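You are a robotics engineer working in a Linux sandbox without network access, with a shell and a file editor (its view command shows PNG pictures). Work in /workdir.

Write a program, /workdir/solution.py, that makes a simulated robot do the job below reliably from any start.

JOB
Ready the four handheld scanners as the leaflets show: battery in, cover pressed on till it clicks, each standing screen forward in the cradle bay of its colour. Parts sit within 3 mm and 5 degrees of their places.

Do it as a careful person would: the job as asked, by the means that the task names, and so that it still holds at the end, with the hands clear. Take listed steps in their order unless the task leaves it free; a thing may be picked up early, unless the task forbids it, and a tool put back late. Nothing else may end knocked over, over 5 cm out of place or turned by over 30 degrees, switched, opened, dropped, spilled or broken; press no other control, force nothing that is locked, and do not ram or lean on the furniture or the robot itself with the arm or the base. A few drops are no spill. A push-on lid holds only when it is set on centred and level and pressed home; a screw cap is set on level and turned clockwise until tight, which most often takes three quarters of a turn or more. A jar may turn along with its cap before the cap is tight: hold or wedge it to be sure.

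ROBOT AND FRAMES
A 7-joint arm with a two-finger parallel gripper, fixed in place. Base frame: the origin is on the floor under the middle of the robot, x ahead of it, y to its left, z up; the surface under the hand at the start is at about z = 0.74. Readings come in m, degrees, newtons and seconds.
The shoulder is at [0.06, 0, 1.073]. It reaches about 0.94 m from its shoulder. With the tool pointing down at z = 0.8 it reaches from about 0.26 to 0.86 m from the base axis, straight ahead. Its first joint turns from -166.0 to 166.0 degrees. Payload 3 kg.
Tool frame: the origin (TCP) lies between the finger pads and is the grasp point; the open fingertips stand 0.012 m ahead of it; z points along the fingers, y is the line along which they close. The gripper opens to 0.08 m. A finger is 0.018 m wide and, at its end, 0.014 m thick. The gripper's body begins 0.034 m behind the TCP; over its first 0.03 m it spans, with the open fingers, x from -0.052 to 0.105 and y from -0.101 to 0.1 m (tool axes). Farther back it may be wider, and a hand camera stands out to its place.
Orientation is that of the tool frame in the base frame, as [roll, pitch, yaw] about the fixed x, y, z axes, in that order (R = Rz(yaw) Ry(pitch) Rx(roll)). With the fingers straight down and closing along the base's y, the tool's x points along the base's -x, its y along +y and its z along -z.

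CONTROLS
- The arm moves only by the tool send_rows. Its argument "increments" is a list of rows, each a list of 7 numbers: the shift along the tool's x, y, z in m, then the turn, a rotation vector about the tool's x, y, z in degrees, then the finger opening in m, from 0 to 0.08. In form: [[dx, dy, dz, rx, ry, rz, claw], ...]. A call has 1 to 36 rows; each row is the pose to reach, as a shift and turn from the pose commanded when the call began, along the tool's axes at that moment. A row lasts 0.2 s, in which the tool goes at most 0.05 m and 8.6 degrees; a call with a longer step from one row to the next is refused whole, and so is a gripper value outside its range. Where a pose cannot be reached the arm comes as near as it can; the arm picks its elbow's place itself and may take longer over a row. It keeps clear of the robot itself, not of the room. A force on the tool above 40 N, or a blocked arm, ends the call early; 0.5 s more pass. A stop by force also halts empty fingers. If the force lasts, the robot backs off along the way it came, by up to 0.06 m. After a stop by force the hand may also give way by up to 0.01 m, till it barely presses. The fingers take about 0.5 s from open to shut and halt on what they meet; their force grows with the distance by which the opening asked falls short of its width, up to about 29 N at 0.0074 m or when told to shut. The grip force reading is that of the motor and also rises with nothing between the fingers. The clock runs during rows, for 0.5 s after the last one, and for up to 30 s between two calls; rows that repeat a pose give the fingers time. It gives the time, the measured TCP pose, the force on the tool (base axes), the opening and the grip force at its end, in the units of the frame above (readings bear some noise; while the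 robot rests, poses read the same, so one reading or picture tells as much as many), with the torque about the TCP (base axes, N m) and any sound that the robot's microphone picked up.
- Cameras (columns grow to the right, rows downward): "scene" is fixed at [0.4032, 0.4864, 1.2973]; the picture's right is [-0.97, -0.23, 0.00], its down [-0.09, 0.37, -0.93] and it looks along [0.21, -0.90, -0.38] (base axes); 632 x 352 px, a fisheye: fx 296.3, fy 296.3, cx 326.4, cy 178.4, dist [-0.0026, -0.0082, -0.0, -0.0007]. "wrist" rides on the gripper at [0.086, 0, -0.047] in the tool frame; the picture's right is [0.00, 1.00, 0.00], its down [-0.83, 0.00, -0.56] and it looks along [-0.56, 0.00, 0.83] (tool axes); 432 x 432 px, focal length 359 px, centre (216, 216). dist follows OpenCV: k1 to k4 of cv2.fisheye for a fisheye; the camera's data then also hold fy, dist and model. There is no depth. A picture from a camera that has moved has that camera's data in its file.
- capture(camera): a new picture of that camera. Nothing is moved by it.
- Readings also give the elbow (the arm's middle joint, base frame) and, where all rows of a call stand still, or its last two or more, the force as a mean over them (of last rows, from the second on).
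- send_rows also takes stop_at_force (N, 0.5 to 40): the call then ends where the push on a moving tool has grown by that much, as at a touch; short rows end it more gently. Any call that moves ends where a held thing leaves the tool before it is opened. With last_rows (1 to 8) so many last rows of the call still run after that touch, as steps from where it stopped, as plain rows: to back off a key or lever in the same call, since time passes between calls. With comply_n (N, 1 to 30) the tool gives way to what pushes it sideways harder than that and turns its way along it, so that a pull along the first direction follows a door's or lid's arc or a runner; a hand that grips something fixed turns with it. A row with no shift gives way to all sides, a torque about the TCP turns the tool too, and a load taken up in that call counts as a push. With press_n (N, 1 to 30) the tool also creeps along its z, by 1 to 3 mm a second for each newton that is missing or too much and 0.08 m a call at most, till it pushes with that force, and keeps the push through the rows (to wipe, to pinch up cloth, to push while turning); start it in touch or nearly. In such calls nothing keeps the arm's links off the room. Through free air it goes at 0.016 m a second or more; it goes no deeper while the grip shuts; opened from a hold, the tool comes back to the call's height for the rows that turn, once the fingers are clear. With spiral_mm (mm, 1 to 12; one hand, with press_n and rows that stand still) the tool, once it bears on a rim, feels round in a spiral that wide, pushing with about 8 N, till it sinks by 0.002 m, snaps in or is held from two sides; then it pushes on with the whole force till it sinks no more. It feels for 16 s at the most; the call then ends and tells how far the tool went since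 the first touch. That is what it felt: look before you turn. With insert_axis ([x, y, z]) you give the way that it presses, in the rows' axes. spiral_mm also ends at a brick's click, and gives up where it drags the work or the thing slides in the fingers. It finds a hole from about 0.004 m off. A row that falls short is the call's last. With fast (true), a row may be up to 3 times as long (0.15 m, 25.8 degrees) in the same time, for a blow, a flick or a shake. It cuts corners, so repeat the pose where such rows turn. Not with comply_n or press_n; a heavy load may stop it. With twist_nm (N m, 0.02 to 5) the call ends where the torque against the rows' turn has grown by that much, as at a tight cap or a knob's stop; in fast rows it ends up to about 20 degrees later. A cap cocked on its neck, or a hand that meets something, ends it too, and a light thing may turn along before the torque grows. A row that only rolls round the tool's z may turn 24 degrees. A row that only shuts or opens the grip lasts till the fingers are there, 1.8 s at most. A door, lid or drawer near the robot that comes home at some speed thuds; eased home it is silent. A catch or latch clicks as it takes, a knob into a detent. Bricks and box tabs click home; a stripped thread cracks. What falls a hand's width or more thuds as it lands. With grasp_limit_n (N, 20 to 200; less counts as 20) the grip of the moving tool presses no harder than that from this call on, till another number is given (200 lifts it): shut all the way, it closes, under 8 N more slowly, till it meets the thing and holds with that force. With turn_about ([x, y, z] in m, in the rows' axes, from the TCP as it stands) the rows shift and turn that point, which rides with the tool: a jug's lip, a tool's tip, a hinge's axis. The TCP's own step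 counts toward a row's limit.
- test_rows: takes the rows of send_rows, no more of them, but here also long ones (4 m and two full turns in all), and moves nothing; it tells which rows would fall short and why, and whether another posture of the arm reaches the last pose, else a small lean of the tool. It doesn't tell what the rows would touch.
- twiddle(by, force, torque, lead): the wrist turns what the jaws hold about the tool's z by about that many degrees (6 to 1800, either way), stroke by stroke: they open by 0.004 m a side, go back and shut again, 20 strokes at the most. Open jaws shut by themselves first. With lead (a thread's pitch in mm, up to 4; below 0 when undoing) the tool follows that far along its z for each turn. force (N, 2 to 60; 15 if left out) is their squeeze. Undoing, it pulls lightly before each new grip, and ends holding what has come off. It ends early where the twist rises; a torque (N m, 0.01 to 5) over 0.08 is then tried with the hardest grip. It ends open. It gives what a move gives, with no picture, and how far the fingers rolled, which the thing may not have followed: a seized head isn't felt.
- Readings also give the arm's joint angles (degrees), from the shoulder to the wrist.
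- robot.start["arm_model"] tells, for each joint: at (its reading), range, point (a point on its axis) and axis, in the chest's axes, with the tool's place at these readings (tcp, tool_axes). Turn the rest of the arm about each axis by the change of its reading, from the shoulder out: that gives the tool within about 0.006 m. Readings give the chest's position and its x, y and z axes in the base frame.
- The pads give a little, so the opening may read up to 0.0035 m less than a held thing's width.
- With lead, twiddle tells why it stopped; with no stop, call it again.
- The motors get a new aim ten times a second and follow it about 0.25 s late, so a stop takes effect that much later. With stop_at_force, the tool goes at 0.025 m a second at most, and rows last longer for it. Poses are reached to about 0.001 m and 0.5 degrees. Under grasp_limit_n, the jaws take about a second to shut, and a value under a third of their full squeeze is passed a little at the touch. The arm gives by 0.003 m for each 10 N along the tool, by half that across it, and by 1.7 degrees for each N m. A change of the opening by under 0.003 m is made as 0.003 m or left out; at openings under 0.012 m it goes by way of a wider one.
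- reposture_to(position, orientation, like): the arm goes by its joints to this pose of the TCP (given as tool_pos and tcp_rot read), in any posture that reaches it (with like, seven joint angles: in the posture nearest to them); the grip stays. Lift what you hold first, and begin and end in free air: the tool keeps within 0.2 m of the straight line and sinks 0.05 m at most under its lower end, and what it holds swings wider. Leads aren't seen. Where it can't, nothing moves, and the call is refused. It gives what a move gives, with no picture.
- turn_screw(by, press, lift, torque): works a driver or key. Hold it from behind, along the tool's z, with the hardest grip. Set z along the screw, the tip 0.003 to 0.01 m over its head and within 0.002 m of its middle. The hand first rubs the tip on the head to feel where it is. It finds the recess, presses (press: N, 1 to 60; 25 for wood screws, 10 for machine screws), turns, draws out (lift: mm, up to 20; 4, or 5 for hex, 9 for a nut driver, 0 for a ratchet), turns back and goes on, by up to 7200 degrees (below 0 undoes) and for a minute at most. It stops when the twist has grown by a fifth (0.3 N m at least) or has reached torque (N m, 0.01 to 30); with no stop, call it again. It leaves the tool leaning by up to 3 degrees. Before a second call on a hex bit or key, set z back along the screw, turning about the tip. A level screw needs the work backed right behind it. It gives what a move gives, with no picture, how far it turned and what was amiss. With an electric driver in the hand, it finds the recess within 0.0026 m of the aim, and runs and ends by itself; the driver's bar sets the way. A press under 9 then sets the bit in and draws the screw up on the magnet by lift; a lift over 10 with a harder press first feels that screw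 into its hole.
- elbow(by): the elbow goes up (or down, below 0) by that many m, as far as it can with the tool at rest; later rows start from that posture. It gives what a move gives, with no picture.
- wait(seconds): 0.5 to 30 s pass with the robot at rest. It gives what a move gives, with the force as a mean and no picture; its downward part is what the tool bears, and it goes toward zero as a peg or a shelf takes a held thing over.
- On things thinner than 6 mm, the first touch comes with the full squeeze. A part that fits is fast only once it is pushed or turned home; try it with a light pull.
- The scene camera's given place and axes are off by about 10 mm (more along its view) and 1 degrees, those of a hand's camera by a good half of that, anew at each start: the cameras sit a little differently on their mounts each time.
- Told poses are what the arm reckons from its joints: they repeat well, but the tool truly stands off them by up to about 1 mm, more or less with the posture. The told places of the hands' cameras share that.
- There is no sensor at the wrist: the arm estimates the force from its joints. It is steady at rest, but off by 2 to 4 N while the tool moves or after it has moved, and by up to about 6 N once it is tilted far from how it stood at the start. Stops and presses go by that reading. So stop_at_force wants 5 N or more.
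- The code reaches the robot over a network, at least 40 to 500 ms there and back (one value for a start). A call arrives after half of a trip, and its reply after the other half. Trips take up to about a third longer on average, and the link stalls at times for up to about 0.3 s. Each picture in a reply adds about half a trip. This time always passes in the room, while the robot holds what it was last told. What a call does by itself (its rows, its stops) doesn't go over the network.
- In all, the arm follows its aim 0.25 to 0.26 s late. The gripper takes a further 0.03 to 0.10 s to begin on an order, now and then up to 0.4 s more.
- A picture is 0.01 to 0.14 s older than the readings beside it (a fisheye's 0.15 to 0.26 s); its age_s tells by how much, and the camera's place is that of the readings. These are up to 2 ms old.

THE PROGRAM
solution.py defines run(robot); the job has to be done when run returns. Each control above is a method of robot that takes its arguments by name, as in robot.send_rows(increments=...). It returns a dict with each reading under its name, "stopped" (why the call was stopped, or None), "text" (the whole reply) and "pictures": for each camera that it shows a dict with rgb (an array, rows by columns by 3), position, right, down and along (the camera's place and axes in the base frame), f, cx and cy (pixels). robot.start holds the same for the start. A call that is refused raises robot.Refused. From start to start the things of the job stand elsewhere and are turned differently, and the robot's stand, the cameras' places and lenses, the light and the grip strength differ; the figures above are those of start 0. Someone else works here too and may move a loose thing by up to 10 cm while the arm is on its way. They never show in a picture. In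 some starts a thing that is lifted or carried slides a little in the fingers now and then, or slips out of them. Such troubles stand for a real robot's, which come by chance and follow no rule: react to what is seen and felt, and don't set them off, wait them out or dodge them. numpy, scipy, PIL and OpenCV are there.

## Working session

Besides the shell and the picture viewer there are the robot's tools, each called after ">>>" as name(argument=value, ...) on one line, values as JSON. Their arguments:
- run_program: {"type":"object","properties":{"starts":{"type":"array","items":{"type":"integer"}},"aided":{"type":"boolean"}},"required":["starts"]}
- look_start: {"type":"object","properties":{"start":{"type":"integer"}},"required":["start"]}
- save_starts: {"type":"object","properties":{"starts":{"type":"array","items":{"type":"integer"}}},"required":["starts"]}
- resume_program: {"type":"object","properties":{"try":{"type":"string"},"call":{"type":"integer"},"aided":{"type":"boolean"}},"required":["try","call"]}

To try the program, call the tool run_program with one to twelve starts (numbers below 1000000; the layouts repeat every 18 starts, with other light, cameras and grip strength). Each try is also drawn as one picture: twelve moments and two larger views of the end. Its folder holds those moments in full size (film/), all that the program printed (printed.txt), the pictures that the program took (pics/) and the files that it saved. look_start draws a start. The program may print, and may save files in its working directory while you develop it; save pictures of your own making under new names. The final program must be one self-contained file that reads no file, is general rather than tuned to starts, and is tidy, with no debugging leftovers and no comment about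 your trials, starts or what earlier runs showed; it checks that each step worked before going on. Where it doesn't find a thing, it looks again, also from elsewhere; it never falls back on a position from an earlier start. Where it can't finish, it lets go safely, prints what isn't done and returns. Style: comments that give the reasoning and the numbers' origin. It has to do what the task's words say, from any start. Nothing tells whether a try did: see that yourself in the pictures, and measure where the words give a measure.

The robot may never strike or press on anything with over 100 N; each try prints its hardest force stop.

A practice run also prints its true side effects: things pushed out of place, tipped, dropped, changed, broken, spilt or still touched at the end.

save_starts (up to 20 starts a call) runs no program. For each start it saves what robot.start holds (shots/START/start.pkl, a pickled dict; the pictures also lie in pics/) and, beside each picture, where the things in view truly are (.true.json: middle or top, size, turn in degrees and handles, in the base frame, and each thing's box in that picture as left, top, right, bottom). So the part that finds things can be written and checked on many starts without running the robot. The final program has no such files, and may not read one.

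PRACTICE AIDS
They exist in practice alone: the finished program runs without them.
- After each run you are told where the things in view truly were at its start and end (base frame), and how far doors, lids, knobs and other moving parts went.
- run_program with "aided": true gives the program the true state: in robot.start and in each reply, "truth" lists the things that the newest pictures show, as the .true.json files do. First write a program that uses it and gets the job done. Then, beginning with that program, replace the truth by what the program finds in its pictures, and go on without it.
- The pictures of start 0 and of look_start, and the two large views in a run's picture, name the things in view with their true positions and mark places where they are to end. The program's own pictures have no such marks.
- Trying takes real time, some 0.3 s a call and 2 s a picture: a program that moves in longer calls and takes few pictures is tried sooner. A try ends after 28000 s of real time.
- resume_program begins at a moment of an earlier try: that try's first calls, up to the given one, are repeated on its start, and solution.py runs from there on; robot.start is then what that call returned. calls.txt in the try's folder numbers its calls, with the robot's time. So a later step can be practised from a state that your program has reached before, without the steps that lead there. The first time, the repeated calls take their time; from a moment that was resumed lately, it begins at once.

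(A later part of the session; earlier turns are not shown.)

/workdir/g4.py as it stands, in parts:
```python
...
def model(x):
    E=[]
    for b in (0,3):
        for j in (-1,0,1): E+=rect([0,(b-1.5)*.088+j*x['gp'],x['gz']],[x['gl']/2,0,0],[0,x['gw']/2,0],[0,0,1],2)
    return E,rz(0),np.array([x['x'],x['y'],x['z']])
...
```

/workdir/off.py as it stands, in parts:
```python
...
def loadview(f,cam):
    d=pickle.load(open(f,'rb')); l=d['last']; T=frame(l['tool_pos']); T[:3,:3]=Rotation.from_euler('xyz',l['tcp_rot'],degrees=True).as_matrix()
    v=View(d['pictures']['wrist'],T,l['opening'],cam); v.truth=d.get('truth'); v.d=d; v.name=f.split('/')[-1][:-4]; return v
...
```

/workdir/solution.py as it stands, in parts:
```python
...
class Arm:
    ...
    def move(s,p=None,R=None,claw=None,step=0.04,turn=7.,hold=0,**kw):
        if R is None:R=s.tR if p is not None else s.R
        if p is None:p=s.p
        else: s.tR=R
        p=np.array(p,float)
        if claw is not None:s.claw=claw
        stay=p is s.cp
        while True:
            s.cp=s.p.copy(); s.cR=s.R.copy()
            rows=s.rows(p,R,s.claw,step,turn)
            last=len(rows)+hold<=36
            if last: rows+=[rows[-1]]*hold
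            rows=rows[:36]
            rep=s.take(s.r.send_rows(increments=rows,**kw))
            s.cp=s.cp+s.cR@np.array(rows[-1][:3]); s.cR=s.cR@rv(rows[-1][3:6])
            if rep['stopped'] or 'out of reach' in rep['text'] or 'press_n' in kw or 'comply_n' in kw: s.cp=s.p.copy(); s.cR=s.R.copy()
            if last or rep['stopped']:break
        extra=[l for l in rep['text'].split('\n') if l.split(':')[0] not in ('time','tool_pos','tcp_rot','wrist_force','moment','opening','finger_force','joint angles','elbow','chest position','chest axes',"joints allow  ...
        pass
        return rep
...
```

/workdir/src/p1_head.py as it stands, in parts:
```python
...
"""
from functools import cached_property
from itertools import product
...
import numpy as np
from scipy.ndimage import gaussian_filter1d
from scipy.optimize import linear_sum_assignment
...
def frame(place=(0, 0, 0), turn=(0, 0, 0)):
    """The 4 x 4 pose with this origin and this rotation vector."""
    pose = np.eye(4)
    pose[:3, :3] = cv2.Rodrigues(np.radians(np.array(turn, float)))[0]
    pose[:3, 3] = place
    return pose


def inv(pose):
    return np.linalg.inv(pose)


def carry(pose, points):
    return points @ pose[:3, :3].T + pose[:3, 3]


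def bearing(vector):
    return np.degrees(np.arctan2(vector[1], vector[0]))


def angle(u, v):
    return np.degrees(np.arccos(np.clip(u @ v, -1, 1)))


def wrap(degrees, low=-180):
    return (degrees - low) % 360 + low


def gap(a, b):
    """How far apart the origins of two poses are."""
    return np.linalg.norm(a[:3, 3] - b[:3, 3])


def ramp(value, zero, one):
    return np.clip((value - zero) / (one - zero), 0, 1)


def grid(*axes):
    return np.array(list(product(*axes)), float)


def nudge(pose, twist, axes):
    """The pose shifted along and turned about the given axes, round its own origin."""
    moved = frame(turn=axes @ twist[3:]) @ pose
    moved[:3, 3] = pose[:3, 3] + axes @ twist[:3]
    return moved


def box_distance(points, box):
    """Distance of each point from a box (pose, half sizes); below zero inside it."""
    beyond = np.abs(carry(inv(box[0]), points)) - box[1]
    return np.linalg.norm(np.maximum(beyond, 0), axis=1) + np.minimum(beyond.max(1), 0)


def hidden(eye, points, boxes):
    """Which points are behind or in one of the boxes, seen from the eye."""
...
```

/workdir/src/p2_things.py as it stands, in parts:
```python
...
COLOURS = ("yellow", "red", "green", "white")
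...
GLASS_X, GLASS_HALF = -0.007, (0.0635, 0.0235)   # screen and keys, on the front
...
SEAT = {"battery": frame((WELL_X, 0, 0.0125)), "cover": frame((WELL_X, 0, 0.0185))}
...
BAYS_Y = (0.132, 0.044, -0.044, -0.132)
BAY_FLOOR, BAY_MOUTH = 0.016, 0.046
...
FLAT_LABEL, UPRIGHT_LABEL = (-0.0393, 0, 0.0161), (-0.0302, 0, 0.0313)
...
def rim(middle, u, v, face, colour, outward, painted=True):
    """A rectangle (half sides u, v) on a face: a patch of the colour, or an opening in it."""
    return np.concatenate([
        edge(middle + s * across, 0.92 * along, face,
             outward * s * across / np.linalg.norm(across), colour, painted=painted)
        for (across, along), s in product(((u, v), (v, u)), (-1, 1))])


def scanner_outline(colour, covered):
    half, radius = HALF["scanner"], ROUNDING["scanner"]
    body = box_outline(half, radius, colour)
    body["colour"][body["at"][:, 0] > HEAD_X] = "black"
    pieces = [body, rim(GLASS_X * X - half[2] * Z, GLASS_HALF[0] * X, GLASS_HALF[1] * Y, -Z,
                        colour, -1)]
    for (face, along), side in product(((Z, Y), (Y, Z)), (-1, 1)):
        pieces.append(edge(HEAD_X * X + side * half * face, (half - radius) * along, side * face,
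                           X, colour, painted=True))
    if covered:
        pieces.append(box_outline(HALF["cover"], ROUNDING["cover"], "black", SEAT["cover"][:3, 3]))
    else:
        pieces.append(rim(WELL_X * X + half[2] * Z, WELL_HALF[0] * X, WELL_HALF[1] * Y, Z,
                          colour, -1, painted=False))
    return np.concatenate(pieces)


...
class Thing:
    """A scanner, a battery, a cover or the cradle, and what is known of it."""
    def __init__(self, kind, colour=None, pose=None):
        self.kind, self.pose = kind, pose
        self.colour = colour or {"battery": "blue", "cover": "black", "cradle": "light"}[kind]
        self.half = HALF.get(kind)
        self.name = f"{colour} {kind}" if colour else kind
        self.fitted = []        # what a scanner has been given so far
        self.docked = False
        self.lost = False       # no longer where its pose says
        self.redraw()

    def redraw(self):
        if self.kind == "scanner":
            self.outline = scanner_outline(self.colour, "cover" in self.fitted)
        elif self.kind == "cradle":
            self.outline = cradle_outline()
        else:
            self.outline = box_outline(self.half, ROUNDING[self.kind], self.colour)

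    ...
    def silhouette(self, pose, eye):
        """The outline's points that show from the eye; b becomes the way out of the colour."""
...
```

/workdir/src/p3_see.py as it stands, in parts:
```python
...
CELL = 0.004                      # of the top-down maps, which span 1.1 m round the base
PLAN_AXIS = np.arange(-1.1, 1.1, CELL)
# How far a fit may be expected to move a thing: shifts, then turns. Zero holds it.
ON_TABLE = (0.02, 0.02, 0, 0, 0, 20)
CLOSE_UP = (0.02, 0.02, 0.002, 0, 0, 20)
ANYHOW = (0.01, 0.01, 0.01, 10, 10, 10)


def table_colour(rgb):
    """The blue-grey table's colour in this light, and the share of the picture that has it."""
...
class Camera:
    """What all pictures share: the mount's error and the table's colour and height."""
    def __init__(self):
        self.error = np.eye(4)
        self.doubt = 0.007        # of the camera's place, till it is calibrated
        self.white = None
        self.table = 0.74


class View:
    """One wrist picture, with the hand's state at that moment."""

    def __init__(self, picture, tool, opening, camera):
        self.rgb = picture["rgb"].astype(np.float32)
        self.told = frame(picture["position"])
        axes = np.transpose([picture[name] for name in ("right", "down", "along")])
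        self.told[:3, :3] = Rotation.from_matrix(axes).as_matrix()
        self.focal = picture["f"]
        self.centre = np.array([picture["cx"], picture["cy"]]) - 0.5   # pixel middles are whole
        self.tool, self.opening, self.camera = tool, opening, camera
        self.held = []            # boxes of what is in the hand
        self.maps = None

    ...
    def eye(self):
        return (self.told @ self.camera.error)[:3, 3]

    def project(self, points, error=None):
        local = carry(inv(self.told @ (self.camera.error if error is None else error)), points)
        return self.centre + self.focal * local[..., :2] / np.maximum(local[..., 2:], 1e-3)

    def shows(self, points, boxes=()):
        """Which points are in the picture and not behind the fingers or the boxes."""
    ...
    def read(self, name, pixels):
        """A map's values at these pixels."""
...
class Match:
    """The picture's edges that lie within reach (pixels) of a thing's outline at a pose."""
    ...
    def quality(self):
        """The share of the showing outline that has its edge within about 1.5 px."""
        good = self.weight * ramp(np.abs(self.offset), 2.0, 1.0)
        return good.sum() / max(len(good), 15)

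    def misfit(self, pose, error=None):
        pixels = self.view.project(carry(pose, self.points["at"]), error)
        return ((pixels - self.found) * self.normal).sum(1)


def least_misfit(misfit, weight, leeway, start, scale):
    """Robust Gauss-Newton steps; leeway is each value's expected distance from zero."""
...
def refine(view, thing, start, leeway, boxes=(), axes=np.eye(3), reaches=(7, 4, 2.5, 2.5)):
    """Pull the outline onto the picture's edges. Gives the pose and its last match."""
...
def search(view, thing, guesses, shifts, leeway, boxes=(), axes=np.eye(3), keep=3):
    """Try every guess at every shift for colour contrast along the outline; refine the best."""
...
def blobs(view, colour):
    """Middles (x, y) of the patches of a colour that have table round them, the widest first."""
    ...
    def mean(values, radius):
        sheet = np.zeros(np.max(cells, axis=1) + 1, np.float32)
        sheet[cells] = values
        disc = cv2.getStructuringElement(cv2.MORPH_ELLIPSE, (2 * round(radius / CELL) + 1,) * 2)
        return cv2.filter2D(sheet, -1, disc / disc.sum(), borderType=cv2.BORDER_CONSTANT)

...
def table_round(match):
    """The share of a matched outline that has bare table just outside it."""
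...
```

```bash
cd /workdir && python3 - <<'E'
s=open('src/p3_see.py').read()
s=s.replace('''        """The share of the showing outline that has its edge within about 1.5 px."""
        good = self.weight * ramp(np.abs(self.offset), 2.0, 1.0)
        return good.sum() / max(len(good), 15)
''','''        """The share of the showing outline that has its edge within about 1.5 px.

        The worse of the lengthwise and the crosswise edges counts double, or else a scanner that
        is shifted along itself or taken end for end would still seem to fit.
        """
        good = self.weight * ramp(np.abs(self.offset), 2.0, 1.0)
        lengthwise = np.abs(self.points["along"][:, 0]) > 0.5
        shares = [good[group].sum() / max(group.sum(), 5) for group in (lengthwise, ~lengthwise)]
        return (sum(shares) + min(shares)) / 3
''')
s=s.replace('''ON_TABLE = (0.02, 0.02, 0, 0, 0, 20)
CLOSE_UP = (0.02, 0.02, 0.002, 0, 0, 20)
ANYHOW = (0.01, 0.01, 0.01, 10, 10, 10)
''','''ON_TABLE = (0.02, 0.02, 0.002, 0, 0, 20)
IN_HAND = (0.005, 0.001, 0.003, 1, 3, 1)     # tool axes: the pads fix y, and turns about x and z
ANYHOW = (0.01, 0.01, 0.01, 10, 10, 10)
GOOD = 0.7                        # the least quality of a fit that is believed
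''')
s=s.replace('''        self.table = 0.74

''','''        self.table = 0.74

    @property
    def lying(self):
        """The leeway of a thing on the table; its height is as doubtful as the camera's."""
        return 0.02, 0.02, self.doubt, 0, 0, 20

''')
s=s.replace("ON_TABLE = (0.02, 0.02, 0.002, 0, 0, 20)\n","")
s=s.replace('''        self.held = []            # boxes of what is in the hand
''','''        self.held = held          # boxes of what is in the hand
''').replace("def __init__(self, picture, tool, opening, camera):","def __init__(self, picture, tool, opening, camera, held=()):")
open('src/p3_see.py','w').write(s)
s=open('src/p2_things.py').read()
s=s.replace('''    pieces = [body, rim(GLASS_X * X - half[2] * Z, GLASS_HALF[0] * X, GLASS_HALF[1] * Y, -Z,
                        colour, -1)]
''','''    glass = rim(GLASS_X * X - half[2] * Z, GLASS_HALF[0] * X, GLASS_HALF[1] * Y, -Z, colour, -1)
    pieces = [body, glass[glass["b"][:, 0] < 0.5]]     # its frame is too thin to see at the tail
''')
s=s.replace('''        self.lost = False       # no longer where its pose says
''','''        self.lost = pose is None   # not, or no longer, where its pose says
''')
open('src/p2_things.py','w').write(s)
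E
cat > src/p4_find.py <<'E'
def table_shifts(count):
    return grid(*[np.arange(-count, count + 1) * 0.004] * 2, [0])


def resting(thing, pose, table):
    """The pose, raised or lowered so that the thing rests on the table."""
    lowest = min(carry(place, grid(*zip(-half, half)))[:, 2].min()
                 for place, half in thing.boxes(pose))
    return frame((table - lowest) * Z) @ pose


def spot(view, model, boxes):
    """Things like the model that lie on the table, as (merit, pose).

    Nothing is sought behind the boxes, which are those of things already accounted for.
    """
    camera = view.camera
    # A scanner's widest patch of colour is its tail; the small parts look alike end for end.
    scanner = model.kind == "scanner"
    flat = resting(model, frame(0.05 * X * scanner), camera.table)
    found, taken = [], list(boxes)
    for x, y in blobs(view, model.colour):
        if hidden(view.eye, np.array([[x, y, camera.table + 0.01]]), taken)[0]:
            continue
        guesses = [frame((x, y, 0), yaw * Z) @ flat
                   for yaw in (range(0, 360, 8) if scanner else range(0, 180, 12))]
        pose, match = search(view, model, guesses, table_shifts(3), camera.lying, taken)
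        if match and match.quality > GOOD and match.seen > 0.65 and table_round(match) > 0.3:
            found.append((match.quality * match.seen, resting(model, pose, camera.table)))
            taken += model.boxes(pose)
    return found


def spot_cradle(view, cradle, boxes):
    """The best fit of the row of labels, taking each patch of paint for each of the bays."""
    table = view.camera.table
    patches = [(x, y, table) for colour in COLOURS[:3] for x, y in blobs(view, colour)
               if not hidden(view.eye, np.array([[x, y, table + 0.01]]), boxes)[0]]
    # The cradle faces the robot, give or take 40 degrees. Seen aslant, a bay's two labels make
    # one patch 28 mm in front of it.
    guesses = [frame(patch, (bearing(patch) + turn) * Z) @ frame((0.028, -y, 0))
               for patch, y, turn in product(patches[:4], BAYS_Y, range(-40, 41, 2))]
    return search(view, cradle, guesses, table_shifts(3), view.camera.lying, boxes, keep=5)


def bay_colours(view, cradle):
    """For each colour, the y of the bay whose labels have it."""
    labels = grid([0], BAYS_Y, [0])[:, None] + np.concatenate(
        [label + grid([0], np.linspace(-0.018, 0.018, 5), [0])
         for label in (FLAT_LABEL, UPRIGHT_LABEL)])
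    pixels = view.project(carry(cradle.pose, labels))
    shares = np.array([view.read(colour, pixels).mean(1) for colour in COLOURS])
    return {COLOURS[row]: BAYS_Y[column]
            for row, column in zip(*linear_sum_assignment(shares, maximize=True))}


def calibrate(camera, thing, matches, boxes):
    """Find the camera's error, and the table's height, from matches of one thing from all round.

    Only the right error makes all views agree on where the thing lies. Tells whether they do.
    """
    start, values = thing.pose, np.zeros(12)
    leeway = (0.02, 0.02, 0.002, 0, 0, 10) + (0.007,) * 3 + (0.7,) * 3

    def misfit(trial):
        pose, error = nudge(start, trial[:6], np.eye(3)), frame(trial[6:9], trial[9:])
        return np.concatenate([match.misfit(pose, error) for match in matches])

    for scale in (10, 3, 1, 0.6, 0.5):
        weight = np.concatenate([match.weight for match in matches])
        values = least_misfit(misfit, weight, leeway, values, scale)
        pose, camera.error = nudge(start, values[:6], np.eye(3)), frame(values[6:9], values[9:])
        if scale <= 1:
            matches = [Match(match.view, thing, pose, 3, boxes) for match in matches]
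    if min(match.quality for match in matches) < GOOD:
        camera.error = np.eye(4)
        return False
    camera.table += values[2]
    camera.doubt = 0.002
    return True


E
cat > src/p5_arm.py <<'E'
# ------------------------------------------------------------------------------------- the arm
# An aim is (x, y, z, yaw, pitch). The fingers always close along a level line. Yaw is the hand's
# heading, with the camera at its rear; a pitch above zero swings the fingertips forward.

SHOULDER = np.array([0.06, 0, 1.073])
WIDE = 0.08
FINGERTIP = 0.012


class Setback(Exception):
    """A step did not work out; the job recovers and tries again."""


def tool_pose(aim):
    return frame(aim[:3], aim[3] * Z) @ frame(turn=(180 - aim[4]) * Y)


def aim_of(tool):
    yaw = bearing(tool[:3, 1]) - 90
    forward, _, up = frame(turn=-yaw * Z)[:3, :3] @ tool[:3, 2]
    return np.array([*tool[:3, 3], yaw, bearing((-up, forward))])


def aim_for(pose, in_hand):
    """The aim that brings a thing, held like this, to this pose."""
    aim = aim_of(pose @ inv(in_hand))
    aim[:3] = pose[:3, 3] - tool_pose(aim)[:3, :3] @ in_hand[:3, 3]
    return aim


def raised(aim, height):
    return aim + [0, 0, height, 0, 0]


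def backed(aim, distance):
    return aim - [*(distance * tool_pose(aim)[:3, 2]), 0, 0]


def viewpoint(point, yaw, pitch, distance):
    """The aim that has the point in the middle of the picture at this distance."""
    focus = np.array([0.086, 0, -0.047]) + distance * np.array([-0.563, 0, 0.826])
    return np.array([*(point - tool_pose([0, 0, 0, yaw, pitch])[:3, :3] @ focus), yaw, pitch])


def polar(aim):
    """(radius, azimuth, z, wrist turn, pitch) about the first joint.

    The last joint allows wrist turns from -119 to 209, so they are counted round their middle.
    """
    out = aim[:2] - SHOULDER[:2]
    return np.array([np.hypot(*out), bearing(out), aim[2], wrap(aim[3] - bearing(out), -135),
                     aim[4]])


def from_polar(radius, azimuth, z, turn=0, pitch=0):
    x, y, _ = SHOULDER + frame(turn=azimuth * Z)[:3, 0] * radius
    return np.array([x, y, z, azimuth + turn, pitch])


def reachable(aim, spare=0.0):
    # The last joint lies 0.207 m behind the TCP and 0.088 m beside the wrist's middle, which
    # gets 0.719 m from the shoulder with the arm stretched; 0.712 keeps the elbow bent.
    fingers = tool_pose(aim)[:3, 2]
    joint = aim[:3] - 0.207 * fingers - SHOULDER
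    along = joint @ fingers
    stretch = np.hypot(along, np.linalg.norm(joint - along * fingers) - 0.088)
    radius, _, _, turn, _ = polar(aim)
    return stretch < 0.712 - spare and radius > 0.24 and -107 < turn < 197


def between(start, end, step, turn):
    """Aims from start to end in steps, swinging round the base so as to keep clear of it."""
    a, b = polar(start), polar(end)
    radial, swing, rise, wrist, pitch = b - a
    shift = np.linalg.norm([radial, np.radians(swing) * max(a[0], b[0]), rise])
    count = int(max(shift / step, np.hypot(swing + wrist, pitch) / turn)) + 1
    return [from_polar(*(a + (b - a) * k / count)) for k in range(1, count + 1)]


def shell(low, high, spacing):
    """Points on the faces of a box."""
    points = grid(*(np.linspace(a, b, int((b - a) / spacing) + 2) for a, b in zip(low, high)))
    return points[(np.isclose(points, low) | np.isclose(points, high)).any(1)]


# The gripper's body with the camera, as the data sheet spans it plus 3 mm, and the wrist behind.
BODY = np.concatenate([shell((-0.056, -0.104, -0.1), (0.108, 0.104, -0.031), 0.018),
                       shell((-0.06, -0.06, -0.3), (0.06, 0.06, -0.1), 0.05)])


def hand_points(opening):
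    """Points all over the hand (tool axes). A finger thickens from 14 mm at its tip."""
    x, side, outer, z = grid((-0.009, 0, 0.009), (-1, 1), (0, 0.5, 1),
                             np.linspace(-0.034, FINGERTIP, 9)).T
    thickness = np.interp(z, (-0.034, -0.011, FINGERTIP), (0.027, 0.017, 0.014))
    return np.concatenate([BODY, np.c_[x, side * (opening / 2 + outer * thickness), z]])


class Arm:
    def __init__(self, robot):
        self.robot = robot
        self.claw = WIDE
        self.note(robot.start)

    def note(self, reply):
        self.reply = reply
        self.tool = frame(reply["tool_pos"])
        self.tool[:3, :3] = Rotation.from_euler("xyz", reply["tcp_rot"], degrees=True).as_matrix()
        self.aim = aim_of(self.tool)
        self.opening = reply["opening"]

    def send(self, aims, **how):
        """Run through the aims, a row each. Gives the reason if the arm was stopped."""
        # 24 rows of 7 degrees stay under half a turn, so their rotation vectors are unambiguous.
        for first in range(0, len(aims), 24):
            steps = [inv(self.tool) @ tool_pose(aim) for aim in aims[first:first + 24]]
            rows = [[*step[:3, 3], *Rotation.from_matrix(step[:3, :3]).as_rotvec(degrees=True),
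                     self.claw] for step in steps]
            self.note(self.robot.send_rows(increments=np.array(rows).tolist(), **how))
            if self.reply["stopped"]:
                return self.reply["stopped"]
        return None

    def follow(self, aims, step=0.035, turn=7, **how):
        """Go by way of these aims, pausing for a row at each so as not to cut the corner."""
        path = []
        for start, end in zip([self.aim, *aims], aims):
            path += between(start, end, step, turn) + [end]
        return self.send(path, **how)

    def miss(self, aim):
        """How far the hand is off the aim; a degree counts as 1 mm, its effect at 57 mm."""
        turn = np.hypot(wrap(aim[3] - self.aim[3]), aim[4] - self.aim[4])
        return max(np.linalg.norm(aim[:3] - self.aim[:3]), turn / 1000)

    def grip(self, claw):
        self.claw = float(np.clip(claw, 0, WIDE))
        self.send([self.aim] * 2)

    def lift_elbow(self):
        """The elbow drifts sideways over many moves, which uses up the last joint's range."""
        if abs(self.reply["joint angles"][2]) > 12:
            try:
                self.note(self.robot.elbow(by=0.3))
            except self.robot.Refused:
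                pass


E
cat > src/p6_bench.py <<'E'
# ----------------------------------------------------------------------------------- the bench

LEAFLET_LEAN = 0.5                # they lean back by 28 degrees: tan 28 = 0.53
ROW_Y = np.arange(-0.8, 0.8, 0.01)


class Bench:
    """What lies where, as far as the pictures have told."""

    def __init__(self):
        self.camera = Camera()
        self.scanners = [Thing("scanner", colour) for colour in COLOURS]
        self.parts = []           # loose batteries and covers
        self.cradle = Thing("cradle")
        self.bays = {}
        self.feet = None          # for each of ROW_Y, the x at which leaflets or the edge begin
        self.inland = None        # top-down map of the distance from the table's edge

    def things(self, but=()):
        return [thing for thing in [self.cradle, *self.scanners, *self.parts]
                if not thing.lost and thing not in but]

    def boxes(self, but=(), grow=0.0):
        return [box for thing in self.things(but) for box in thing.boxes(grow=grow)]

    def loose(self, kind):
        return [part for part in self.parts if part.kind == kind and not part.lost]

    def missing(self):
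        """The things that the job still needs and whose places are not known."""
        names = [thing.name for thing in [self.cradle, *self.scanners] if thing.lost]
        for kind in SEAT:
            needed = sum(kind not in scanner.fitted for scanner in self.scanners)
            names += [kind] * (needed - len(self.loose(kind)))
        return names

    def berth(self, scanner):
        """Where a scanner is to stand: head up, its back to the cradle's rear."""
        pose = frame((0, self.bays[scanner.colour], BAY_FLOOR + scanner.half[0]))
        pose[:3, :3] = np.transpose([Z, -Y, X])
        return self.cradle.pose @ pose

    def forget(self, views=None):
        """Drop what is known of the loose things, or of those that these views contradict."""
        for thing in self.things([self.cradle]):
            if not thing.docked and (views is None or self.contradicted(thing, views)):
                thing.lost = True
        self.parts = [part for part in self.parts if not part.lost]

    def contradicted(self, thing, views):
        """Whether the thing should show in a view and does not. If it does, its pose is renewed."""
        doubted = False
        for view in views:
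            boxes = self.boxes([thing]) + list(view.held)
            points = carry(thing.pose, thing.silhouette(thing.pose, view.eye)["at"])
            if view.shows(points, boxes).mean() > 0.7:
                pose, match = refine(view, thing, thing.pose, self.camera.lying, boxes)
                if match.quality > GOOD:
                    thing.pose = resting(thing, pose, self.camera.table)
                    return False
                doubted = True
        return doubted

    def find_scanners(self, views):
        for scanner in self.scanners:
            if scanner.lost and not scanner.held:
                found = [find for view in views
                         for find in spot(view, scanner, self.boxes() + list(view.held))
                         if self.on_table(find[1][:3, 3])]
                if found:
                    scanner.pose, scanner.lost = max(found, key=lambda find: find[0])[1], False

    def find_cradle(self, views):
        boxes = self.boxes([self.cradle])
        fits = [spot_cradle(view, self.cradle, boxes) for view in views]
        fits = [(pose, match) for pose, match in fits if match and match.quality > 0.55]
        if fits:
            pose, match = max(fits, key=lambda fit: fit[1].quality * fit[1].seen)
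            self.cradle.pose, self.cradle.lost = resting(self.cradle, pose, self.camera.table), False
            self.bays = bay_colours(match.view, self.cradle)

    def find_parts(self, views):
        for kind in SEAT:
            boxes = self.boxes(grow=self.camera.doubt)
            found = [find for view in views
                     for find in spot(view, Thing(kind), boxes + list(view.held))]
            for _, pose in sorted(found, key=lambda find: -find[0]):
                middle = pose[None, :3, 3]
                if self.on_table(middle[0]) and all(box_distance(middle, box)[0] > 0.012
                                                    for box in self.boxes()):
                    self.parts.append(Thing(kind, pose=pose))

    def absorb(self, views):
        """Bring everything up to date with these views."""
        self.forget(views)
        self.find_scanners(views)
        self.find_parts(views)

    def chart(self, views):
        """Map the table's extent, and from it the foot of the leaflets behind the cradle."""
        free = np.zeros((len(PLAN_AXIS),) * 2, np.uint8)
        boxes = self.boxes(grow=0.008)
        for view in views:
            cells, _ = view.from_above
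            points = np.c_[PLAN_AXIS[cells], np.full(len(cells), self.camera.table)]
            # What the things hide counts as table, but no farther than 50 mm behind the bays.
            masked = hidden(view.eye, points, boxes)
            masked &= carry(inv(self.cradle.pose), points)[:, 0] < 0.05
            bare = view.read("table", view.project(points)) > 0.6
            free[tuple(cells[masked | bare].T)] = 1
        free = cv2.morphologyEx(free, cv2.MORPH_OPEN, np.ones((3, 3)))
        # Parts not yet found leave holes of up to 90 mm, which are no edges.
        free = cv2.morphologyEx(free, cv2.MORPH_CLOSE, cv2.getStructuringElement(
            cv2.MORPH_ELLIPSE, (round(0.09 / CELL) | 1,) * 2))
        self.inland = cv2.distanceTransform(free, cv2.DIST_L2, 3) * CELL
        depths = np.arange(-0.12, 0.2, CELL)
        rows = self.depth_inland(carry(self.cradle.pose, grid(depths, ROW_Y, [0])))
        blocked = rows.reshape(len(depths), -1) == 0
        blocked[-1] = True
        self.feet = minimum_filter1d(depths[blocked.argmax(0)], 7)

    def depth_inland(self, points):
        cells = np.round((points[..., :2] - PLAN_AXIS[0]) / CELL).astype(int)
        return self.inland[tuple(np.clip(cells, 0, len(PLAN_AXIS) - 1).T)]

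    def on_table(self, point):
        """Not beyond the leaflets' feet: they carry pictures of the very things that are sought."""
        if self.feet is None:
            return True
        x, y, _ = carry(inv(self.cradle.pose), point)
        return x < np.interp(y, ROW_Y, self.feet) and (x < -0.12 or self.depth_inland(point) > 0)

    def clearance(self, points, boxes):
        """The least distance of the points from the table, the leaflets (less 8 mm) and boxes."""
        room = [points[:, 2].min() - self.camera.table]
        if self.feet is not None:
            x, y, z = carry(inv(self.cradle.pose), points).T
            near = np.abs(y) < 0.6          # farther out the map ends at the table's edge
            wall = np.interp(y, ROW_Y, self.feet) + LEAFLET_LEAN * z - x - 0.008
            room.append(wall[near].min(initial=1))
        low, high = points.min(0), points.max(0)
        for box in boxes:
            middle = box[0][:3, 3]
            if np.linalg.norm(middle - np.clip(middle, low, high)) < np.linalg.norm(box[1]) + 0.05:
                room.append(box_distance(points, box).min())
        return min(room)


E
sed -i 's/from scipy.ndimage import gaussian_filter1d/from scipy.ndimage import gaussian_filter1d, minimum_filter1d/' src/p1_head.py
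sed -i 's/^        self.docked = False$/        self.docked = self.held = False/' src/p2_things.py
cat > t2.py <<'E'
from off import *
from multiprocessing import Pool
cv2.setNumThreads(1)
def one(d):
    t0=time.time(); B=Bench(); c=B.camera; V=[loadview(f,c) for f in sorted(glob.glob(d+'/v*.pkl'))]
    tc=[table_colour(v.rgb) for v in V]; c.white=max(tc,key=lambda x:x[1])[0]
    T={tuple(t['centre']):t for v in V for t in v.truth}; V=[v for v,t in zip(V,tc) if t[1]>.15]
    B.find_scanners(V); B.find_cradle(V); B.chart(V); B.find_parts(V); B.chart(V)
    fp=[];E=[]
    for m in B.things([B.cradle]):
        p=m.pose;k=min(T,key=lambda k:np.hypot(*(p[:2,3]-k[:2]))); t=T[k]; e=np.hypot(*(p[:2,3]-k[:2]))
        dy=wrap(bearing(p[:3,0])-t['yaw']-90); dy=dy if m.kind=='scanner' else wrap(2*dy)/2
        if e<0.025 and t['name'].startswith(m.colour) and abs(dy)<12: E.append((round(e*1000),abs(round(dy))))
        else: fp.append((m.name,p[:2,3].round(3).tolist(),round(e*1000),round(dy)))
    pickle.dump(B,open('tmp/bench%d.pkl'%(int(d[-2:])%18),'wb'))
    return f"{d[-2:]} t={time.time()-t0:.0f} err {np.max(E,0)} miss {B.missing()} fp {fp} feet {np.round(B.feet[20:141:10]*100).astype(int).tolist()}"
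if __name__=='__main__':
    with Pool(2) as p:
        for s in p.map(one,sorted(glob.glob('runs/00[89]_*'))): print(s)
E
OMP_NUM_THREADS=1 OPENBLAS_NUM_THREADS=1 python3 t2.py
```

```text
18 t=6 err [8 0] miss [] fp [] feet [8, 14, 8, 8, 6, 5, 6, 5, 6, 6, 5, 0, -7]
19 t=7 err [4 1] miss [] fp [] feet [-3, 5, 11, 11, 8, 6, 8, 5, 8, 10, 10, 11, 3]
20 t=6 err [10  1] miss [] fp [] feet [0, 5, 6, 6, 5, 5, 5, 5, 5, 4, 0, -7, -12]
21 t=6 err [8 0] miss [] fp [] feet [12, 8, 8, 7, 6, 5, 20, 5, 5, 4, 3, -4, -12]
22 t=6 err [14  1] miss [] fp [] feet [0, 4, 8, 7, 7, 5, 5, 5, 6, 8, 5, -2, -8]
23 t=6 err [7 1] miss [] fp [] feet [4, 7, 11, 11, 7, 5, 6, 5, 5, 6, 0, -7, -12]
24 t=7 err [8 1] miss [] fp [] feet [9, 15, 10, 10, 7, 5, 6, 6, 6, 3, 0, -2, -10]
25 t=5 err [6 1] miss [] fp [] feet [-1, 4, 6, 6, 6, 5, 8, 5, 6, 8, 4, -4, -10]
26 t=6 err [8 1] miss [] fp [] feet [8, 12, 4, 5, 6, 5, 7, 5, 5, 4, 3, -1, -10]
27 t=7 err [9 1] miss [] fp [('cover', [0.549, -0.621], 291, 81)] feet [12, 11, 6, 6, 6, 5, 7, 5, 6, 9, 9, 13, 6]
28 t=6 err [7 1] miss [] fp [] feet [13, 8, 8, 7, 6, 5, 18, 5, 6, 8, 9, 13, 7]
29 t=7 err [9 1] miss [] fp [] feet [9, 6, 6, 6, 6, 5, 6, 5, 6, 5, 4, 16, 10]
30 t=7 err [5 1] miss [] fp [('cover', [0.547, -0.619], 275, 24)] feet [13, 17, 6, 7, 6, 5, 6, 5, 6, 8, 8, 14, -9]
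31 t=7 err [6 1] miss [] fp [] feet [12, 17, 10, 10, 8, 7, 7, 6, 7, 7, 6, 7, 8]
32 t=8 err [12  1] miss ['green scanner'] fp [] feet [16, 14, 9, 8, 6, 5, 7, 5, 6, 8, 8, 10, 2]
33 t=7 err [7 1] miss ['cover'] fp [] feet [17, 20, 10, 10, 7, 5, 5, 5, 6, 8, 8, 8, 1]
34 t=6 err [8 1] miss [] fp [] feet [14, 9, 8, 8, 6, 5, 6, 5, 5, 5, 5, 11, 4]
35 t=8 err [9 1] miss [] fp [] feet [6, 13, 7, 7, 6, 5, 5, 5, 5, 5, 5, 6, 13]
```

```bash
cd /workdir && python3 - <<'E'
s=open('src/p6_bench.py').read()
s=s.replace('''        """Not beyond the leaflets' feet: they carry pictures of the very things that are sought."""
        if self.feet is None:
            return True
        x, y, _ = carry(inv(self.cradle.pose), point)
        return x < np.interp(y, ROW_Y, self.feet) and (x < -0.12 or self.depth_inland(point) > 0)
''','''        """Not past the edge or the leaflets' feet: those carry pictures of the things sought."""
        return self.inland is None or self.depth_inland(point) > 0.02
''')
s=s.replace('''        """The least distance of the points from the table, the leaflets (less 8 mm) and boxes."""
        room = [points[:, 2].min() - self.camera.table]
''','''        """The least distance of the points from the boxes and (less 8 mm) from the leaflets."""
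        room = [0.05 if points[:, 2].min() > self.camera.table else -1]
''')
s=s.replace('''    def forget(self, views=None):
        """Drop what is known of the loose things, or of those that these views contradict."""
        for thing in self.things([self.cradle]):
            if not thing.docked and (views is None or self.contradicted(thing, views)):
                thing.lost = True
''','''    def forget(self, which=lambda thing: True):
        """Drop what is known of the loose things, or of some of them."""
        for thing in self.things([self.cradle]):
            if not thing.docked and which(thing):
                thing.lost = True
''')
s=s.replace("def contradicted(self, thing, views):","def contradicted(self, thing, views, least_seen):").replace("if view.shows(points, boxes).mean() > 0.7:","if view.shows(points, boxes).mean() > least_seen:")
s=s.replace('''    def absorb(self, views):
        """Bring everything up to date with these views."""
        self.forget(views)
''','''    def absorb(self, views, target=None):
        """Bring everything up to date with these views. A part of the target is enough to judge."""
        self.forget(lambda thing: self.contradicted(thing, views, 0.4 if thing is target else 0.75))
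''')
s=s.replace("if not thing.lost and thing not in but]","if not (thing.lost or thing.held or thing in but)]")
s=s.replace("return [part for part in self.parts if part.kind == kind and not part.lost]","return [part for part in self.things() if part.kind == kind]")
s=s.replace("if scanner.lost and not scanner.held:","if scanner.lost:")
open('src/p6_bench.py','w').write(s)
E
cat > src/p7_plan.py <<'E'
# ------------------------------------------------------------------------------------ planning

LOOK_BACK = 0.08      # from this far back along the fingers, the grasp point is mid-picture
CRUISE = 0.058        # whatever is carried clears the cradle's 46 mm
# Fingertips above a thing's underside. On a battery they must end above the well's rim (8 mm).
TIP_HEIGHT = {"battery": 0.0095, "cover": 0.0025, "scanner": 0.0015}
PIVOT_X = 0.052       # a scanner is held here to swing down; its head then clears the palm by 10 mm
HANG_SHORT = 27       # the pads' friction stops that swing about this far short of upright

Grip = namedtuple("Grip", "aim opening width in_hand")


def grips(thing, pose, axes=(1,), slides=(0,), pitches=(0,), skews=(0,), lifts=(0,)):
    """Ways to take a thing, as (awkwardness, Grip).

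    The fingers close along one of its axes, slid along it by a share of its length. They may
    lean to reach farther, stand askew (closing turns the thing square) and hold it higher up.
    """
    middle, upright = pose[:3, 3], np.abs(pose[2, :3]) @ thing.half
    for axis, side in product(axes, (-1, 1)):
        width = 2 * thing.half[axis]
        if abs(pose[2, axis]) > 0.5 or width > 0.07:
            continue
        yaw = bearing(side * pose[:3, axis]) - 90
        heading = frame(turn=yaw * Z)[:3, 0]
        length = min(np.abs(heading @ pose[:3, :3]) @ thing.half - 0.012, PIVOT_X)
        for slide, pitch, lift in product(slides, pitches, lifts):
            lean = np.radians(abs(pitch))
            low = TIP_HEIGHT[thing.kind] + lift + FINGERTIP * np.cos(lean) + 0.009 * np.sin(lean)
            # Nothing may stand more than 22 mm above the TCP: the palm is at 34.
            place = middle + slide * length * heading + max(low - upright, upright - 0.022) * Z
            aim = np.array([*place, yaw, pitch])
            in_hand = inv(tool_pose(aim)) @ pose
            for skew, play in product(skews, (0.007, 0.0025)):
                opening = width / np.cos(np.radians(skew)) + 0.0003 * abs(skew) + 2 * play
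                cost = abs(pitch) / 15 + abs(skew) / 6 + abs(slide) + (axis != 1) / 2 + lift * 100
                yield cost, Grip(aim + [0, 0, 0, skew, 0], min(opening, WIDE), width, in_hand)


def level(pose):
    """The pose with its most nearly upright axis set quite upright."""
    axis = np.abs(pose[2, :3]).argmax()
    up = pose[:3, axis] * np.sign(pose[2, axis])
    pivot = np.cross(up, Z)
    turn = pivot / (np.linalg.norm(pivot) + 1e-12) * angle(up, Z)
    return nudge(pose, np.r_[0, 0, 0, turn], np.eye(3))


class Planner:
    """Chooses grips, places and routes that the arm reaches without touching anything else."""

    def __init__(self, bench, arm):
        self.bench, self.arm = bench, arm

    def room(self, aims, opening, boxes, load=None):
        """The least clearance of the hand and its load (points) at these aims; -1 out of reach."""
        if not all(reachable(aim) for aim in aims):
            return -1
        points = hand_points(opening)
        points = points if load is None else np.concatenate([points, load])
        return min(self.bench.clearance(carry(tool_pose(aim), points), boxes) for aim in aims)

    def effort(self, aim):
        """Small costs for the way there, and for a wrist far from the middle of its range."""
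        turn = polar(aim)[3]
        return (np.linalg.norm(aim[:2] - self.arm.aim[:2]) + abs(turn - 30) / 400
                + abs(turn - polar(self.arm.aim)[3]) / 300)

    def best_grip(self, options, boxes, least_room=0.0, then=lambda grip: []):
        """The least awkward grip, preferring 6 mm of room; then(grip) lists the aims to follow."""
        best, best_cost = None, np.inf
        options = [(cost + self.effort(grip.aim), grip) for cost, grip in options]
        for cost, grip in sorted(options, key=lambda option: option[0]):
            if cost >= best_cost:
                break
            room = self.room([grip.aim], grip.opening, boxes)
            if room >= least_room:
                way = [backed(grip.aim, back) for back in (0.02, 0.045, LOOK_BACK)] + then(grip)
                room = min(room, self.room(way, grip.opening, boxes))
            cost += max(0.006 - room, 0) / 0.002
            if room >= least_room and cost < best_cost:
                best, best_cost = grip, cost
        return best

    def plain_grip(self, part, pose=None):
        """Straight down across the middle of a part: the only grip that is used for fitting it."""
        pose = part.pose if pose is None else pose
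        if pose[2, 2] < 0.99:
            return None
        return self.best_grip(grips(part, pose), self.bench.boxes([part]) + part.boxes(pose), 0.001)

    def any_grip(self, thing):
        """Any grip that will do for moving a thing to a better place."""
        lifts = {"battery": (-0.006, 0), "cover": (0,), "scanner": (0.003, 0.009)}[thing.kind]
        options = grips(thing, thing.pose, (0, 1, 2), (0, -0.5, 0.5, -0.95, 0.95),
                        (0, -10, 10, -18, 18, -26, -33, -40), (0, -10, 10, -20, 20), lifts)
        return self.best_grip(options, self.bench.boxes())

    def seat_aim(self, scanner, kind, in_hand, pose=None):
        """The aim that seats a part, held like this, on the scanner, either end forward."""
        pose = scanner.pose if pose is None else pose
        boxes = self.bench.boxes([scanner])
        aims = [aim_for(pose @ SEAT[kind] @ frame(turn=turn * Z), in_hand) for turn in (0, 180)]
        aims = [aim for aim in aims if reachable(aim, 0.004) and self.room(
            [aim, raised(aim, LOOK_BACK)], 2 * HALF[kind][1] + 0.012, boxes) > 0.002]
        return min(aims, key=self.effort, default=None)

    def dock_pitch(self, scanner):
        """The least lean of the hand with which it reaches over this scanner's bay."""
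        berth = self.bench.berth(scanner)
        above = [*carry(berth, np.array([0.06, 0, 0.01])), bearing(berth[:3, 2])]
        return next((pitch for pitch in range(0, 25)
                     if all(reachable(raised(np.array(above + [pitch]), up), 0.004)
                            for up in (0, 0.05))), 25)

    def swing(self, scanner, grip, more=0):
        """The aims that raise a loosely held scanner by its head, its tail staying where it is.

        The hand leans as it rises, so that the scanner ends in line with the fingers or beyond.
        """
        tail = grip.in_hand[:3, 0] * -1
        way = tool_pose(grip.aim)[:3, :3] @ tail
        # With the camera at the head end the fingertips swing forward, else backward.
        lean = -np.sign(tail[0]) * (HANG_SHORT + more) + max(self.dock_pitch(scanner) + 3, 6)
        arm = PIVOT_X + scanner.half[0]
        aims = [grip.aim + [*(arm * ((1 - np.cos(t)) * way + np.sin(t) * Z)), 0, lean * t / 1.05]
                for t in np.linspace(0.21, 1.05, 5)]
        return aims + [raised(aims[-1], 0.018)]

    def pivot_grip(self, scanner, pose=None, others=()):
        """A grip near the head from which the scanner swings down with its screen to the camera."""
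        pose = scanner.pose if pose is None else pose
        options = [(cost, grip) for cost, grip in grips(scanner, pose, slides=(-1, 1))
                   if inv(grip.in_hand)[0, 3] > 0 and grip.in_hand[1, 1] < 0]
        boxes = self.bench.boxes([scanner]) + list(others)
        return self.best_grip(options, boxes, 0.003, lambda grip: self.swing(scanner, grip))

    def clear_patch(self, thing, in_hand, opening, suits):
        """(pose, aim) for setting the held thing down near the robot, 30 mm clear of the rest."""
        boxes = self.bench.boxes()
        flat = resting(thing, level(self.arm.tool @ in_hand), self.bench.camera.table)
        flat[:2, 3] = 0
        facing = bearing(flat[:3, 1]) - 90
        options = []
        for radius, azimuth, turn in product(np.arange(0.38, 0.65, 0.04), range(-90, 135, 4),
                                             range(0, 360, 45)):
            x, y = from_polar(radius, azimuth, 0)[:2]
            if self.bench.depth_inland(np.array([x, y])) > thing.half[0] + 0.04:
                pose = frame((x, y, 0), (azimuth + turn - facing) * Z) @ flat
                aim = aim_for(pose, in_hand)
                options.append((self.effort(aim) + 2 * abs(radius - 0.52), pose, aim))
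        outside = shell(-thing.half, thing.half, 0.015) * [1, 1, 0.5]
        for _, pose, aim in sorted(options, key=lambda option: option[0]):
            if (self.bench.clearance(carry(pose, outside), boxes) > 0.03
                    and self.room([aim, raised(aim, CRUISE)], opening, boxes) > 0.004
                    and suits(pose)):
                return pose, aim
        return None

    def route(self, goal, load):
        """Aims that lead to the goal: up, across and down, drawn in or higher where needed."""
        here, boxes = self.arm.aim, self.bench.boxes()
        opening = max(self.arm.opening, self.arm.claw)
        points = hand_points(opening) if load is None else np.r_[hand_points(opening), load]
        depth = max(aim[2] - carry(tool_pose(aim), points)[:, 2].min() for aim in (here, goal))
        for extra, radius in product((0, 0.04, 0.12, 0.16), (1, 0.64, 0.54, 0.44)):
            top = self.bench.camera.table + CRUISE + depth + extra
            first, last = (raised(aim, max(top - aim[2], 0)) for aim in (here, goal))
            inner = [from_polar(radius, *polar(aim)[1:]) for aim in (first, last)
                     if polar(aim)[0] > radius]
            way = [first, *inner, last]
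            between_them = [aim for a, b in zip(way, way[1:]) for aim in between(a, b, 0.025, 10)]
            if self.room(between_them[:-1] or [last], opening, boxes, load) > 0.004:
                way = [here, *way, goal]
                return [b for a, b in zip(way, way[1:-1]) if np.abs(a - b).max() > 0.001] + [goal]
        return None


E
cat > src/p8_job.py <<'E'
# ------------------------------------------------------------------------------------- the job

# Rings of survey views, as (radius, height above the table, pitch): the whole table, then its
# near part from steeply above, then its far part from closer by.
RINGS = ((0.41, 0.30, 0), (0.37, 0.28, -22), (0.55, 0.22, -5))
# Calibration views of one scanner, as (wrist turn, pitch, distance).
ROUND_VIEWS = ((-80, -10, 0.2), (-20, 18, 0.22), (0, -28, 0.19), (60, 0, 0.17), (100, -25, 0.24),
               (160, 0, 0.2))
TOUCH = 7             # N; the arm's force reading wanders by up to 4 N on the move
TRIES = 5             # at each step of each scanner


class Job:
    def __init__(self, robot):
        self.arm, self.bench = Arm(robot), Bench()
        self.plan = Planner(self.bench, self.arm)
        self.camera = self.bench.camera
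        self.held = self.grip = self.in_hand = None
        self.azimuths = []        # those in which there is table
        self.charted = []         # the views from which the table is mapped

    # ---- moving

    def load(self):
        """Points on the held thing, in tool axes."""
        if self.held is None:
            return None
        return np.concatenate([carry(pose, shell(-half, half, 0.02))
                               for pose, half in self.held.boxes(self.in_hand)])

    def check_hold(self):
        # The pads give, so the opening reads up to 3.5 mm less than the width that is held.
        if self.held and (self.arm.opening < self.grip.width - 0.005
                          or self.arm.reply["finger_force"] < 2):
            thing, self.held = self.held, None
            thing.pose, thing.held, thing.lost = self.arm.tool @ self.in_hand, False, True
            raise Setback(f"the {thing.name} slipped out of the fingers")

    def move(self, aims, **how):
        """A move through free air: any stop is a setback."""
        stopped = self.arm.follow(aims, **how)
        self.check_hold()
        if stopped:
            raise Setback(stopped)

    def settle(self, aim, within):
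        """Rows count from the last aim, which a push or a stretched arm shifts: so make sure."""
        for _ in range(3):
            if self.arm.miss(aim) > within:
                self.move([aim])
        if self.arm.miss(aim) > 0.004:
            raise Setback("the arm does not get to its aim")

    def travel(self, goal, within=0.003):
        self.arm.lift_elbow()
        way = self.plan.route(goal, self.load())
        if way is None:
            raise Setback("there is no clear way for the hand")
        self.move(way)
        self.settle(goal, within)

    def lower(self, aim, force=TOUCH, step=0.005):
        """Go to the aim, or till a touch. Gives by how much the hand ends above the aim."""
        for _ in range(2):        # a false touch does not come again in the same place
            before = self.arm.aim[2]
            stopped = self.arm.follow([aim], step=step, stop_at_force=force)
            self.check_hold()
            if not stopped or self.arm.aim[2] - aim[2] < 0.004 or before - self.arm.aim[2] < 0.002:
                break
            self.move([raised(self.arm.aim, 0.0015)])
        return self.arm.aim[2] - aim[2]

    def let_go(self, play=0.006):
        """Open just enough, and draw back along the fingers."""
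        thing, self.held = self.held, None
        thing.pose, thing.held = self.arm.tool @ self.in_hand, False
        self.arm.grip(self.grip.width + 2 * play)
        self.move([backed(self.arm.aim, LOOK_BACK)])

    # ---- looking

    def look(self):
        picture = self.arm.robot.capture(camera="wrist")["pictures"]["wrist"]
        held = self.held.boxes(self.arm.tool @ self.in_hand, 0.002) if self.held else []
        return View(picture, self.arm.tool, self.arm.opening, self.camera, held)

    def view_from(self, aim):
        self.travel(aim, 0.01)
        return self.look()

    def sweep(self):
        """The first ring of views, both ways from where the hand is till the table ends."""
        radius, height, pitch = RINGS[0]
        start = polar(self.arm.aim)[1]
        views, share = {}, {}
        for way in (20, -20) if start > 20 else (-20, 20):
            for azimuth in np.arange(start + way * bool(views), 7.5 * way, way):
                views[azimuth] = self.view_from(
                    from_polar(radius, azimuth, self.camera.table + height, 0, pitch))
                share[azimuth] = table_colour(views[azimuth].rgb)[1]
                if share[azimuth] < 0.4 and azimuth != start:
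                    break
        self.camera.white = table_colour(views[max(share, key=share.get)].rgb)[0]
        self.azimuths = sorted(azimuth for azimuth in views if share[azimuth] > 0.3)
        return [views[azimuth] for azimuth in self.azimuths]

    def ring(self, radius, height, pitch):
        azimuths = self.azimuths
        if polar(self.arm.aim)[1] > np.mean(azimuths):
            azimuths = azimuths[::-1]
        aims = [from_polar(radius, azimuth, self.camera.table + height, 0, pitch)
                for azimuth in azimuths]
        return [self.view_from(aim) for aim in aims
                if self.plan.room([aim], WIDE, self.bench.boxes()) > 0.01]

    def look_at(self, point, distance):
        """A view with the point in its middle, from the robot's side if that can be had."""
        azimuth = polar(np.r_[point, 0, 0])[1]
        for turn, pitch in product((0, 40, -40, 90, 180), (-12, 5, -28)):
            aim = viewpoint(point, azimuth + turn, pitch, distance)
            if self.plan.room([aim], WIDE, self.bench.boxes(), self.load()) > 0.01:
                return self.view_from(aim)
        raise Setback("there is no place to look from")

    def get_bearings(self):
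        """Find the scanners and the cradle, calibrate the camera, then find everything anew."""
        bench, views = self.bench, self.sweep()
        for ring in (None, *RINGS[1:]):
            views += self.ring(*ring) if ring else []
            bench.find_scanners(views)
            bench.find_cradle(views)
            if not bench.cradle.lost:
                break
        else:
            raise Setback("the cradle is not to be seen")
        bench.chart(views)
        self.calibrate()
        # Only a view of the whole row rules out a fit that is one bay off.
        views.append(self.look_at(carry(bench.cradle.pose, np.array([-0.03, 0, 0.02])), 0.4))
        bench.forget()
        bench.find_scanners(views)
        bench.find_cradle(views[-1:])
        bench.chart(views)
        bench.find_parts(views)
        bench.chart(views)
        self.charted = views

    def calibrate(self):
        """The camera sits some 5 mm off its told place, and the well has under 1 mm of play."""
        bench = self.bench
        for scanner in sorted((scanner for scanner in bench.scanners if not scanner.lost),
                              key=lambda s: abs(polar(aim_of(s.pose))[0] - 0.5)):
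            top = scanner.pose[:3, 3] + scanner.half[2] * Z
            azimuth, matches = polar(aim_of(scanner.pose))[1], []
            for turn, pitch, distance in ROUND_VIEWS:
                aim = viewpoint(top, azimuth + turn, pitch, distance)
                if self.plan.room([aim], WIDE, bench.boxes()) > 0.015:
                    _, match = search(self.view_from(aim), scanner, [scanner.pose], table_shifts(6),
                                      ANYHOW, bench.boxes([scanner]))
                    if match and match.quality > GOOD:
                        matches.append(match)
            if len(matches) >= 4 and calibrate(self.camera, scanner, matches, bench.boxes([scanner])):
                return
        raise Setback("the camera could not be calibrated")

    def seek(self, places=()):
        """Look for whatever is missing: first where things were last, then all over the table."""
        bench = self.bench
        for point in places:
            if bench.missing():
                bench.absorb([self.look_at(np.r_[point[:2], self.camera.table], 0.34)])
        for ring in (RINGS[1], RINGS[0], RINGS[2]):
            if bench.missing():
                views = self.ring(*ring)
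                self.charted += views
                bench.chart(self.charted)
                bench.absorb(views)

    # ---- taking and setting down

    def reach_for(self, thing, choose):
        """Bring the open fingers round a thing, after a last look: it may have been moved."""
        for looks in range(5):
            grip = choose()
            if grip is None:
                raise Setback(f"there is no way to take the {thing.name}")
            above = backed(grip.aim, LOOK_BACK)
            if looks and self.arm.miss(above) < 0.015:
                break
            self.arm.claw = WIDE
            self.travel(above, 0.01)
            self.bench.absorb([self.look()], thing)
            if thing.lost:
                raise Setback(f"the {thing.name} is no longer where it was")
        else:
            raise Setback(f"the {thing.name} does not keep still")
        self.arm.claw = grip.opening
        self.move([above])
        if self.lower(grip.aim) > 0.003:
            raise Setback(f"the fingers met something beside the {thing.name}")
        self.settle(grip.aim, 0.001)
        return grip

    def close_on(self, thing, grip, claw=0.0):
        self.arm.grip(claw)
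        if abs(self.arm.opening - grip.width) > 0.0035:
            self.arm.grip(grip.opening)
            thing.lost = True
            raise Setback(f"the fingers did not get the {thing.name}")
        self.held, self.grip, self.in_hand, thing.held = thing, grip, grip.in_hand, True

    def take(self, thing, choose):
        self.close_on(thing, self.reach_for(thing, choose))
        self.move([raised(self.arm.aim, CRUISE)], step=0.02)

    def measure_hold(self, view, boxes=()):
        """Measure how the held thing sits in the fingers: it may have slid or turned."""
        thing, tool = self.held, view.tool
        pose, match = refine(view, thing, tool @ self.in_hand, IN_HAND, boxes, tool[:3, :3])
        if match.quality < GOOD:
            guesses = [tool @ frame(turn=turn * Y) @ self.in_hand for turn in range(-40, 41, 4)]
            shifts = grid(np.arange(-0.02, 0.021, 0.002), [0], np.arange(-0.008, 0.021, 0.002))
            pose, match = search(view, thing, guesses, shifts @ tool[:3, :3].T,
                                 (0.005, 0.001, 0.005, 1, 8, 1), boxes, tool[:3, :3])
        if not match or match.quality < 0.5:
            return False
        self.in_hand = inv(tool) @ pose
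        view.held = thing.boxes(pose, 0.002)
        return True

    def set_down(self, suits=lambda pose: True):
        """Put the held thing on a clear patch of table, one that suits if there is any."""
        thing, opening = self.held, self.grip.width + 0.012
        for looks in range(4):
            patch = (self.plan.clear_patch(thing, self.in_hand, opening, suits)
                     or self.plan.clear_patch(thing, self.in_hand, opening, lambda pose: True))
            if patch is None:
                raise Setback(f"there is no room to set the {thing.name} down")
            above = raised(patch[1], CRUISE)
            if looks and self.arm.miss(above) < 0.015:
                break
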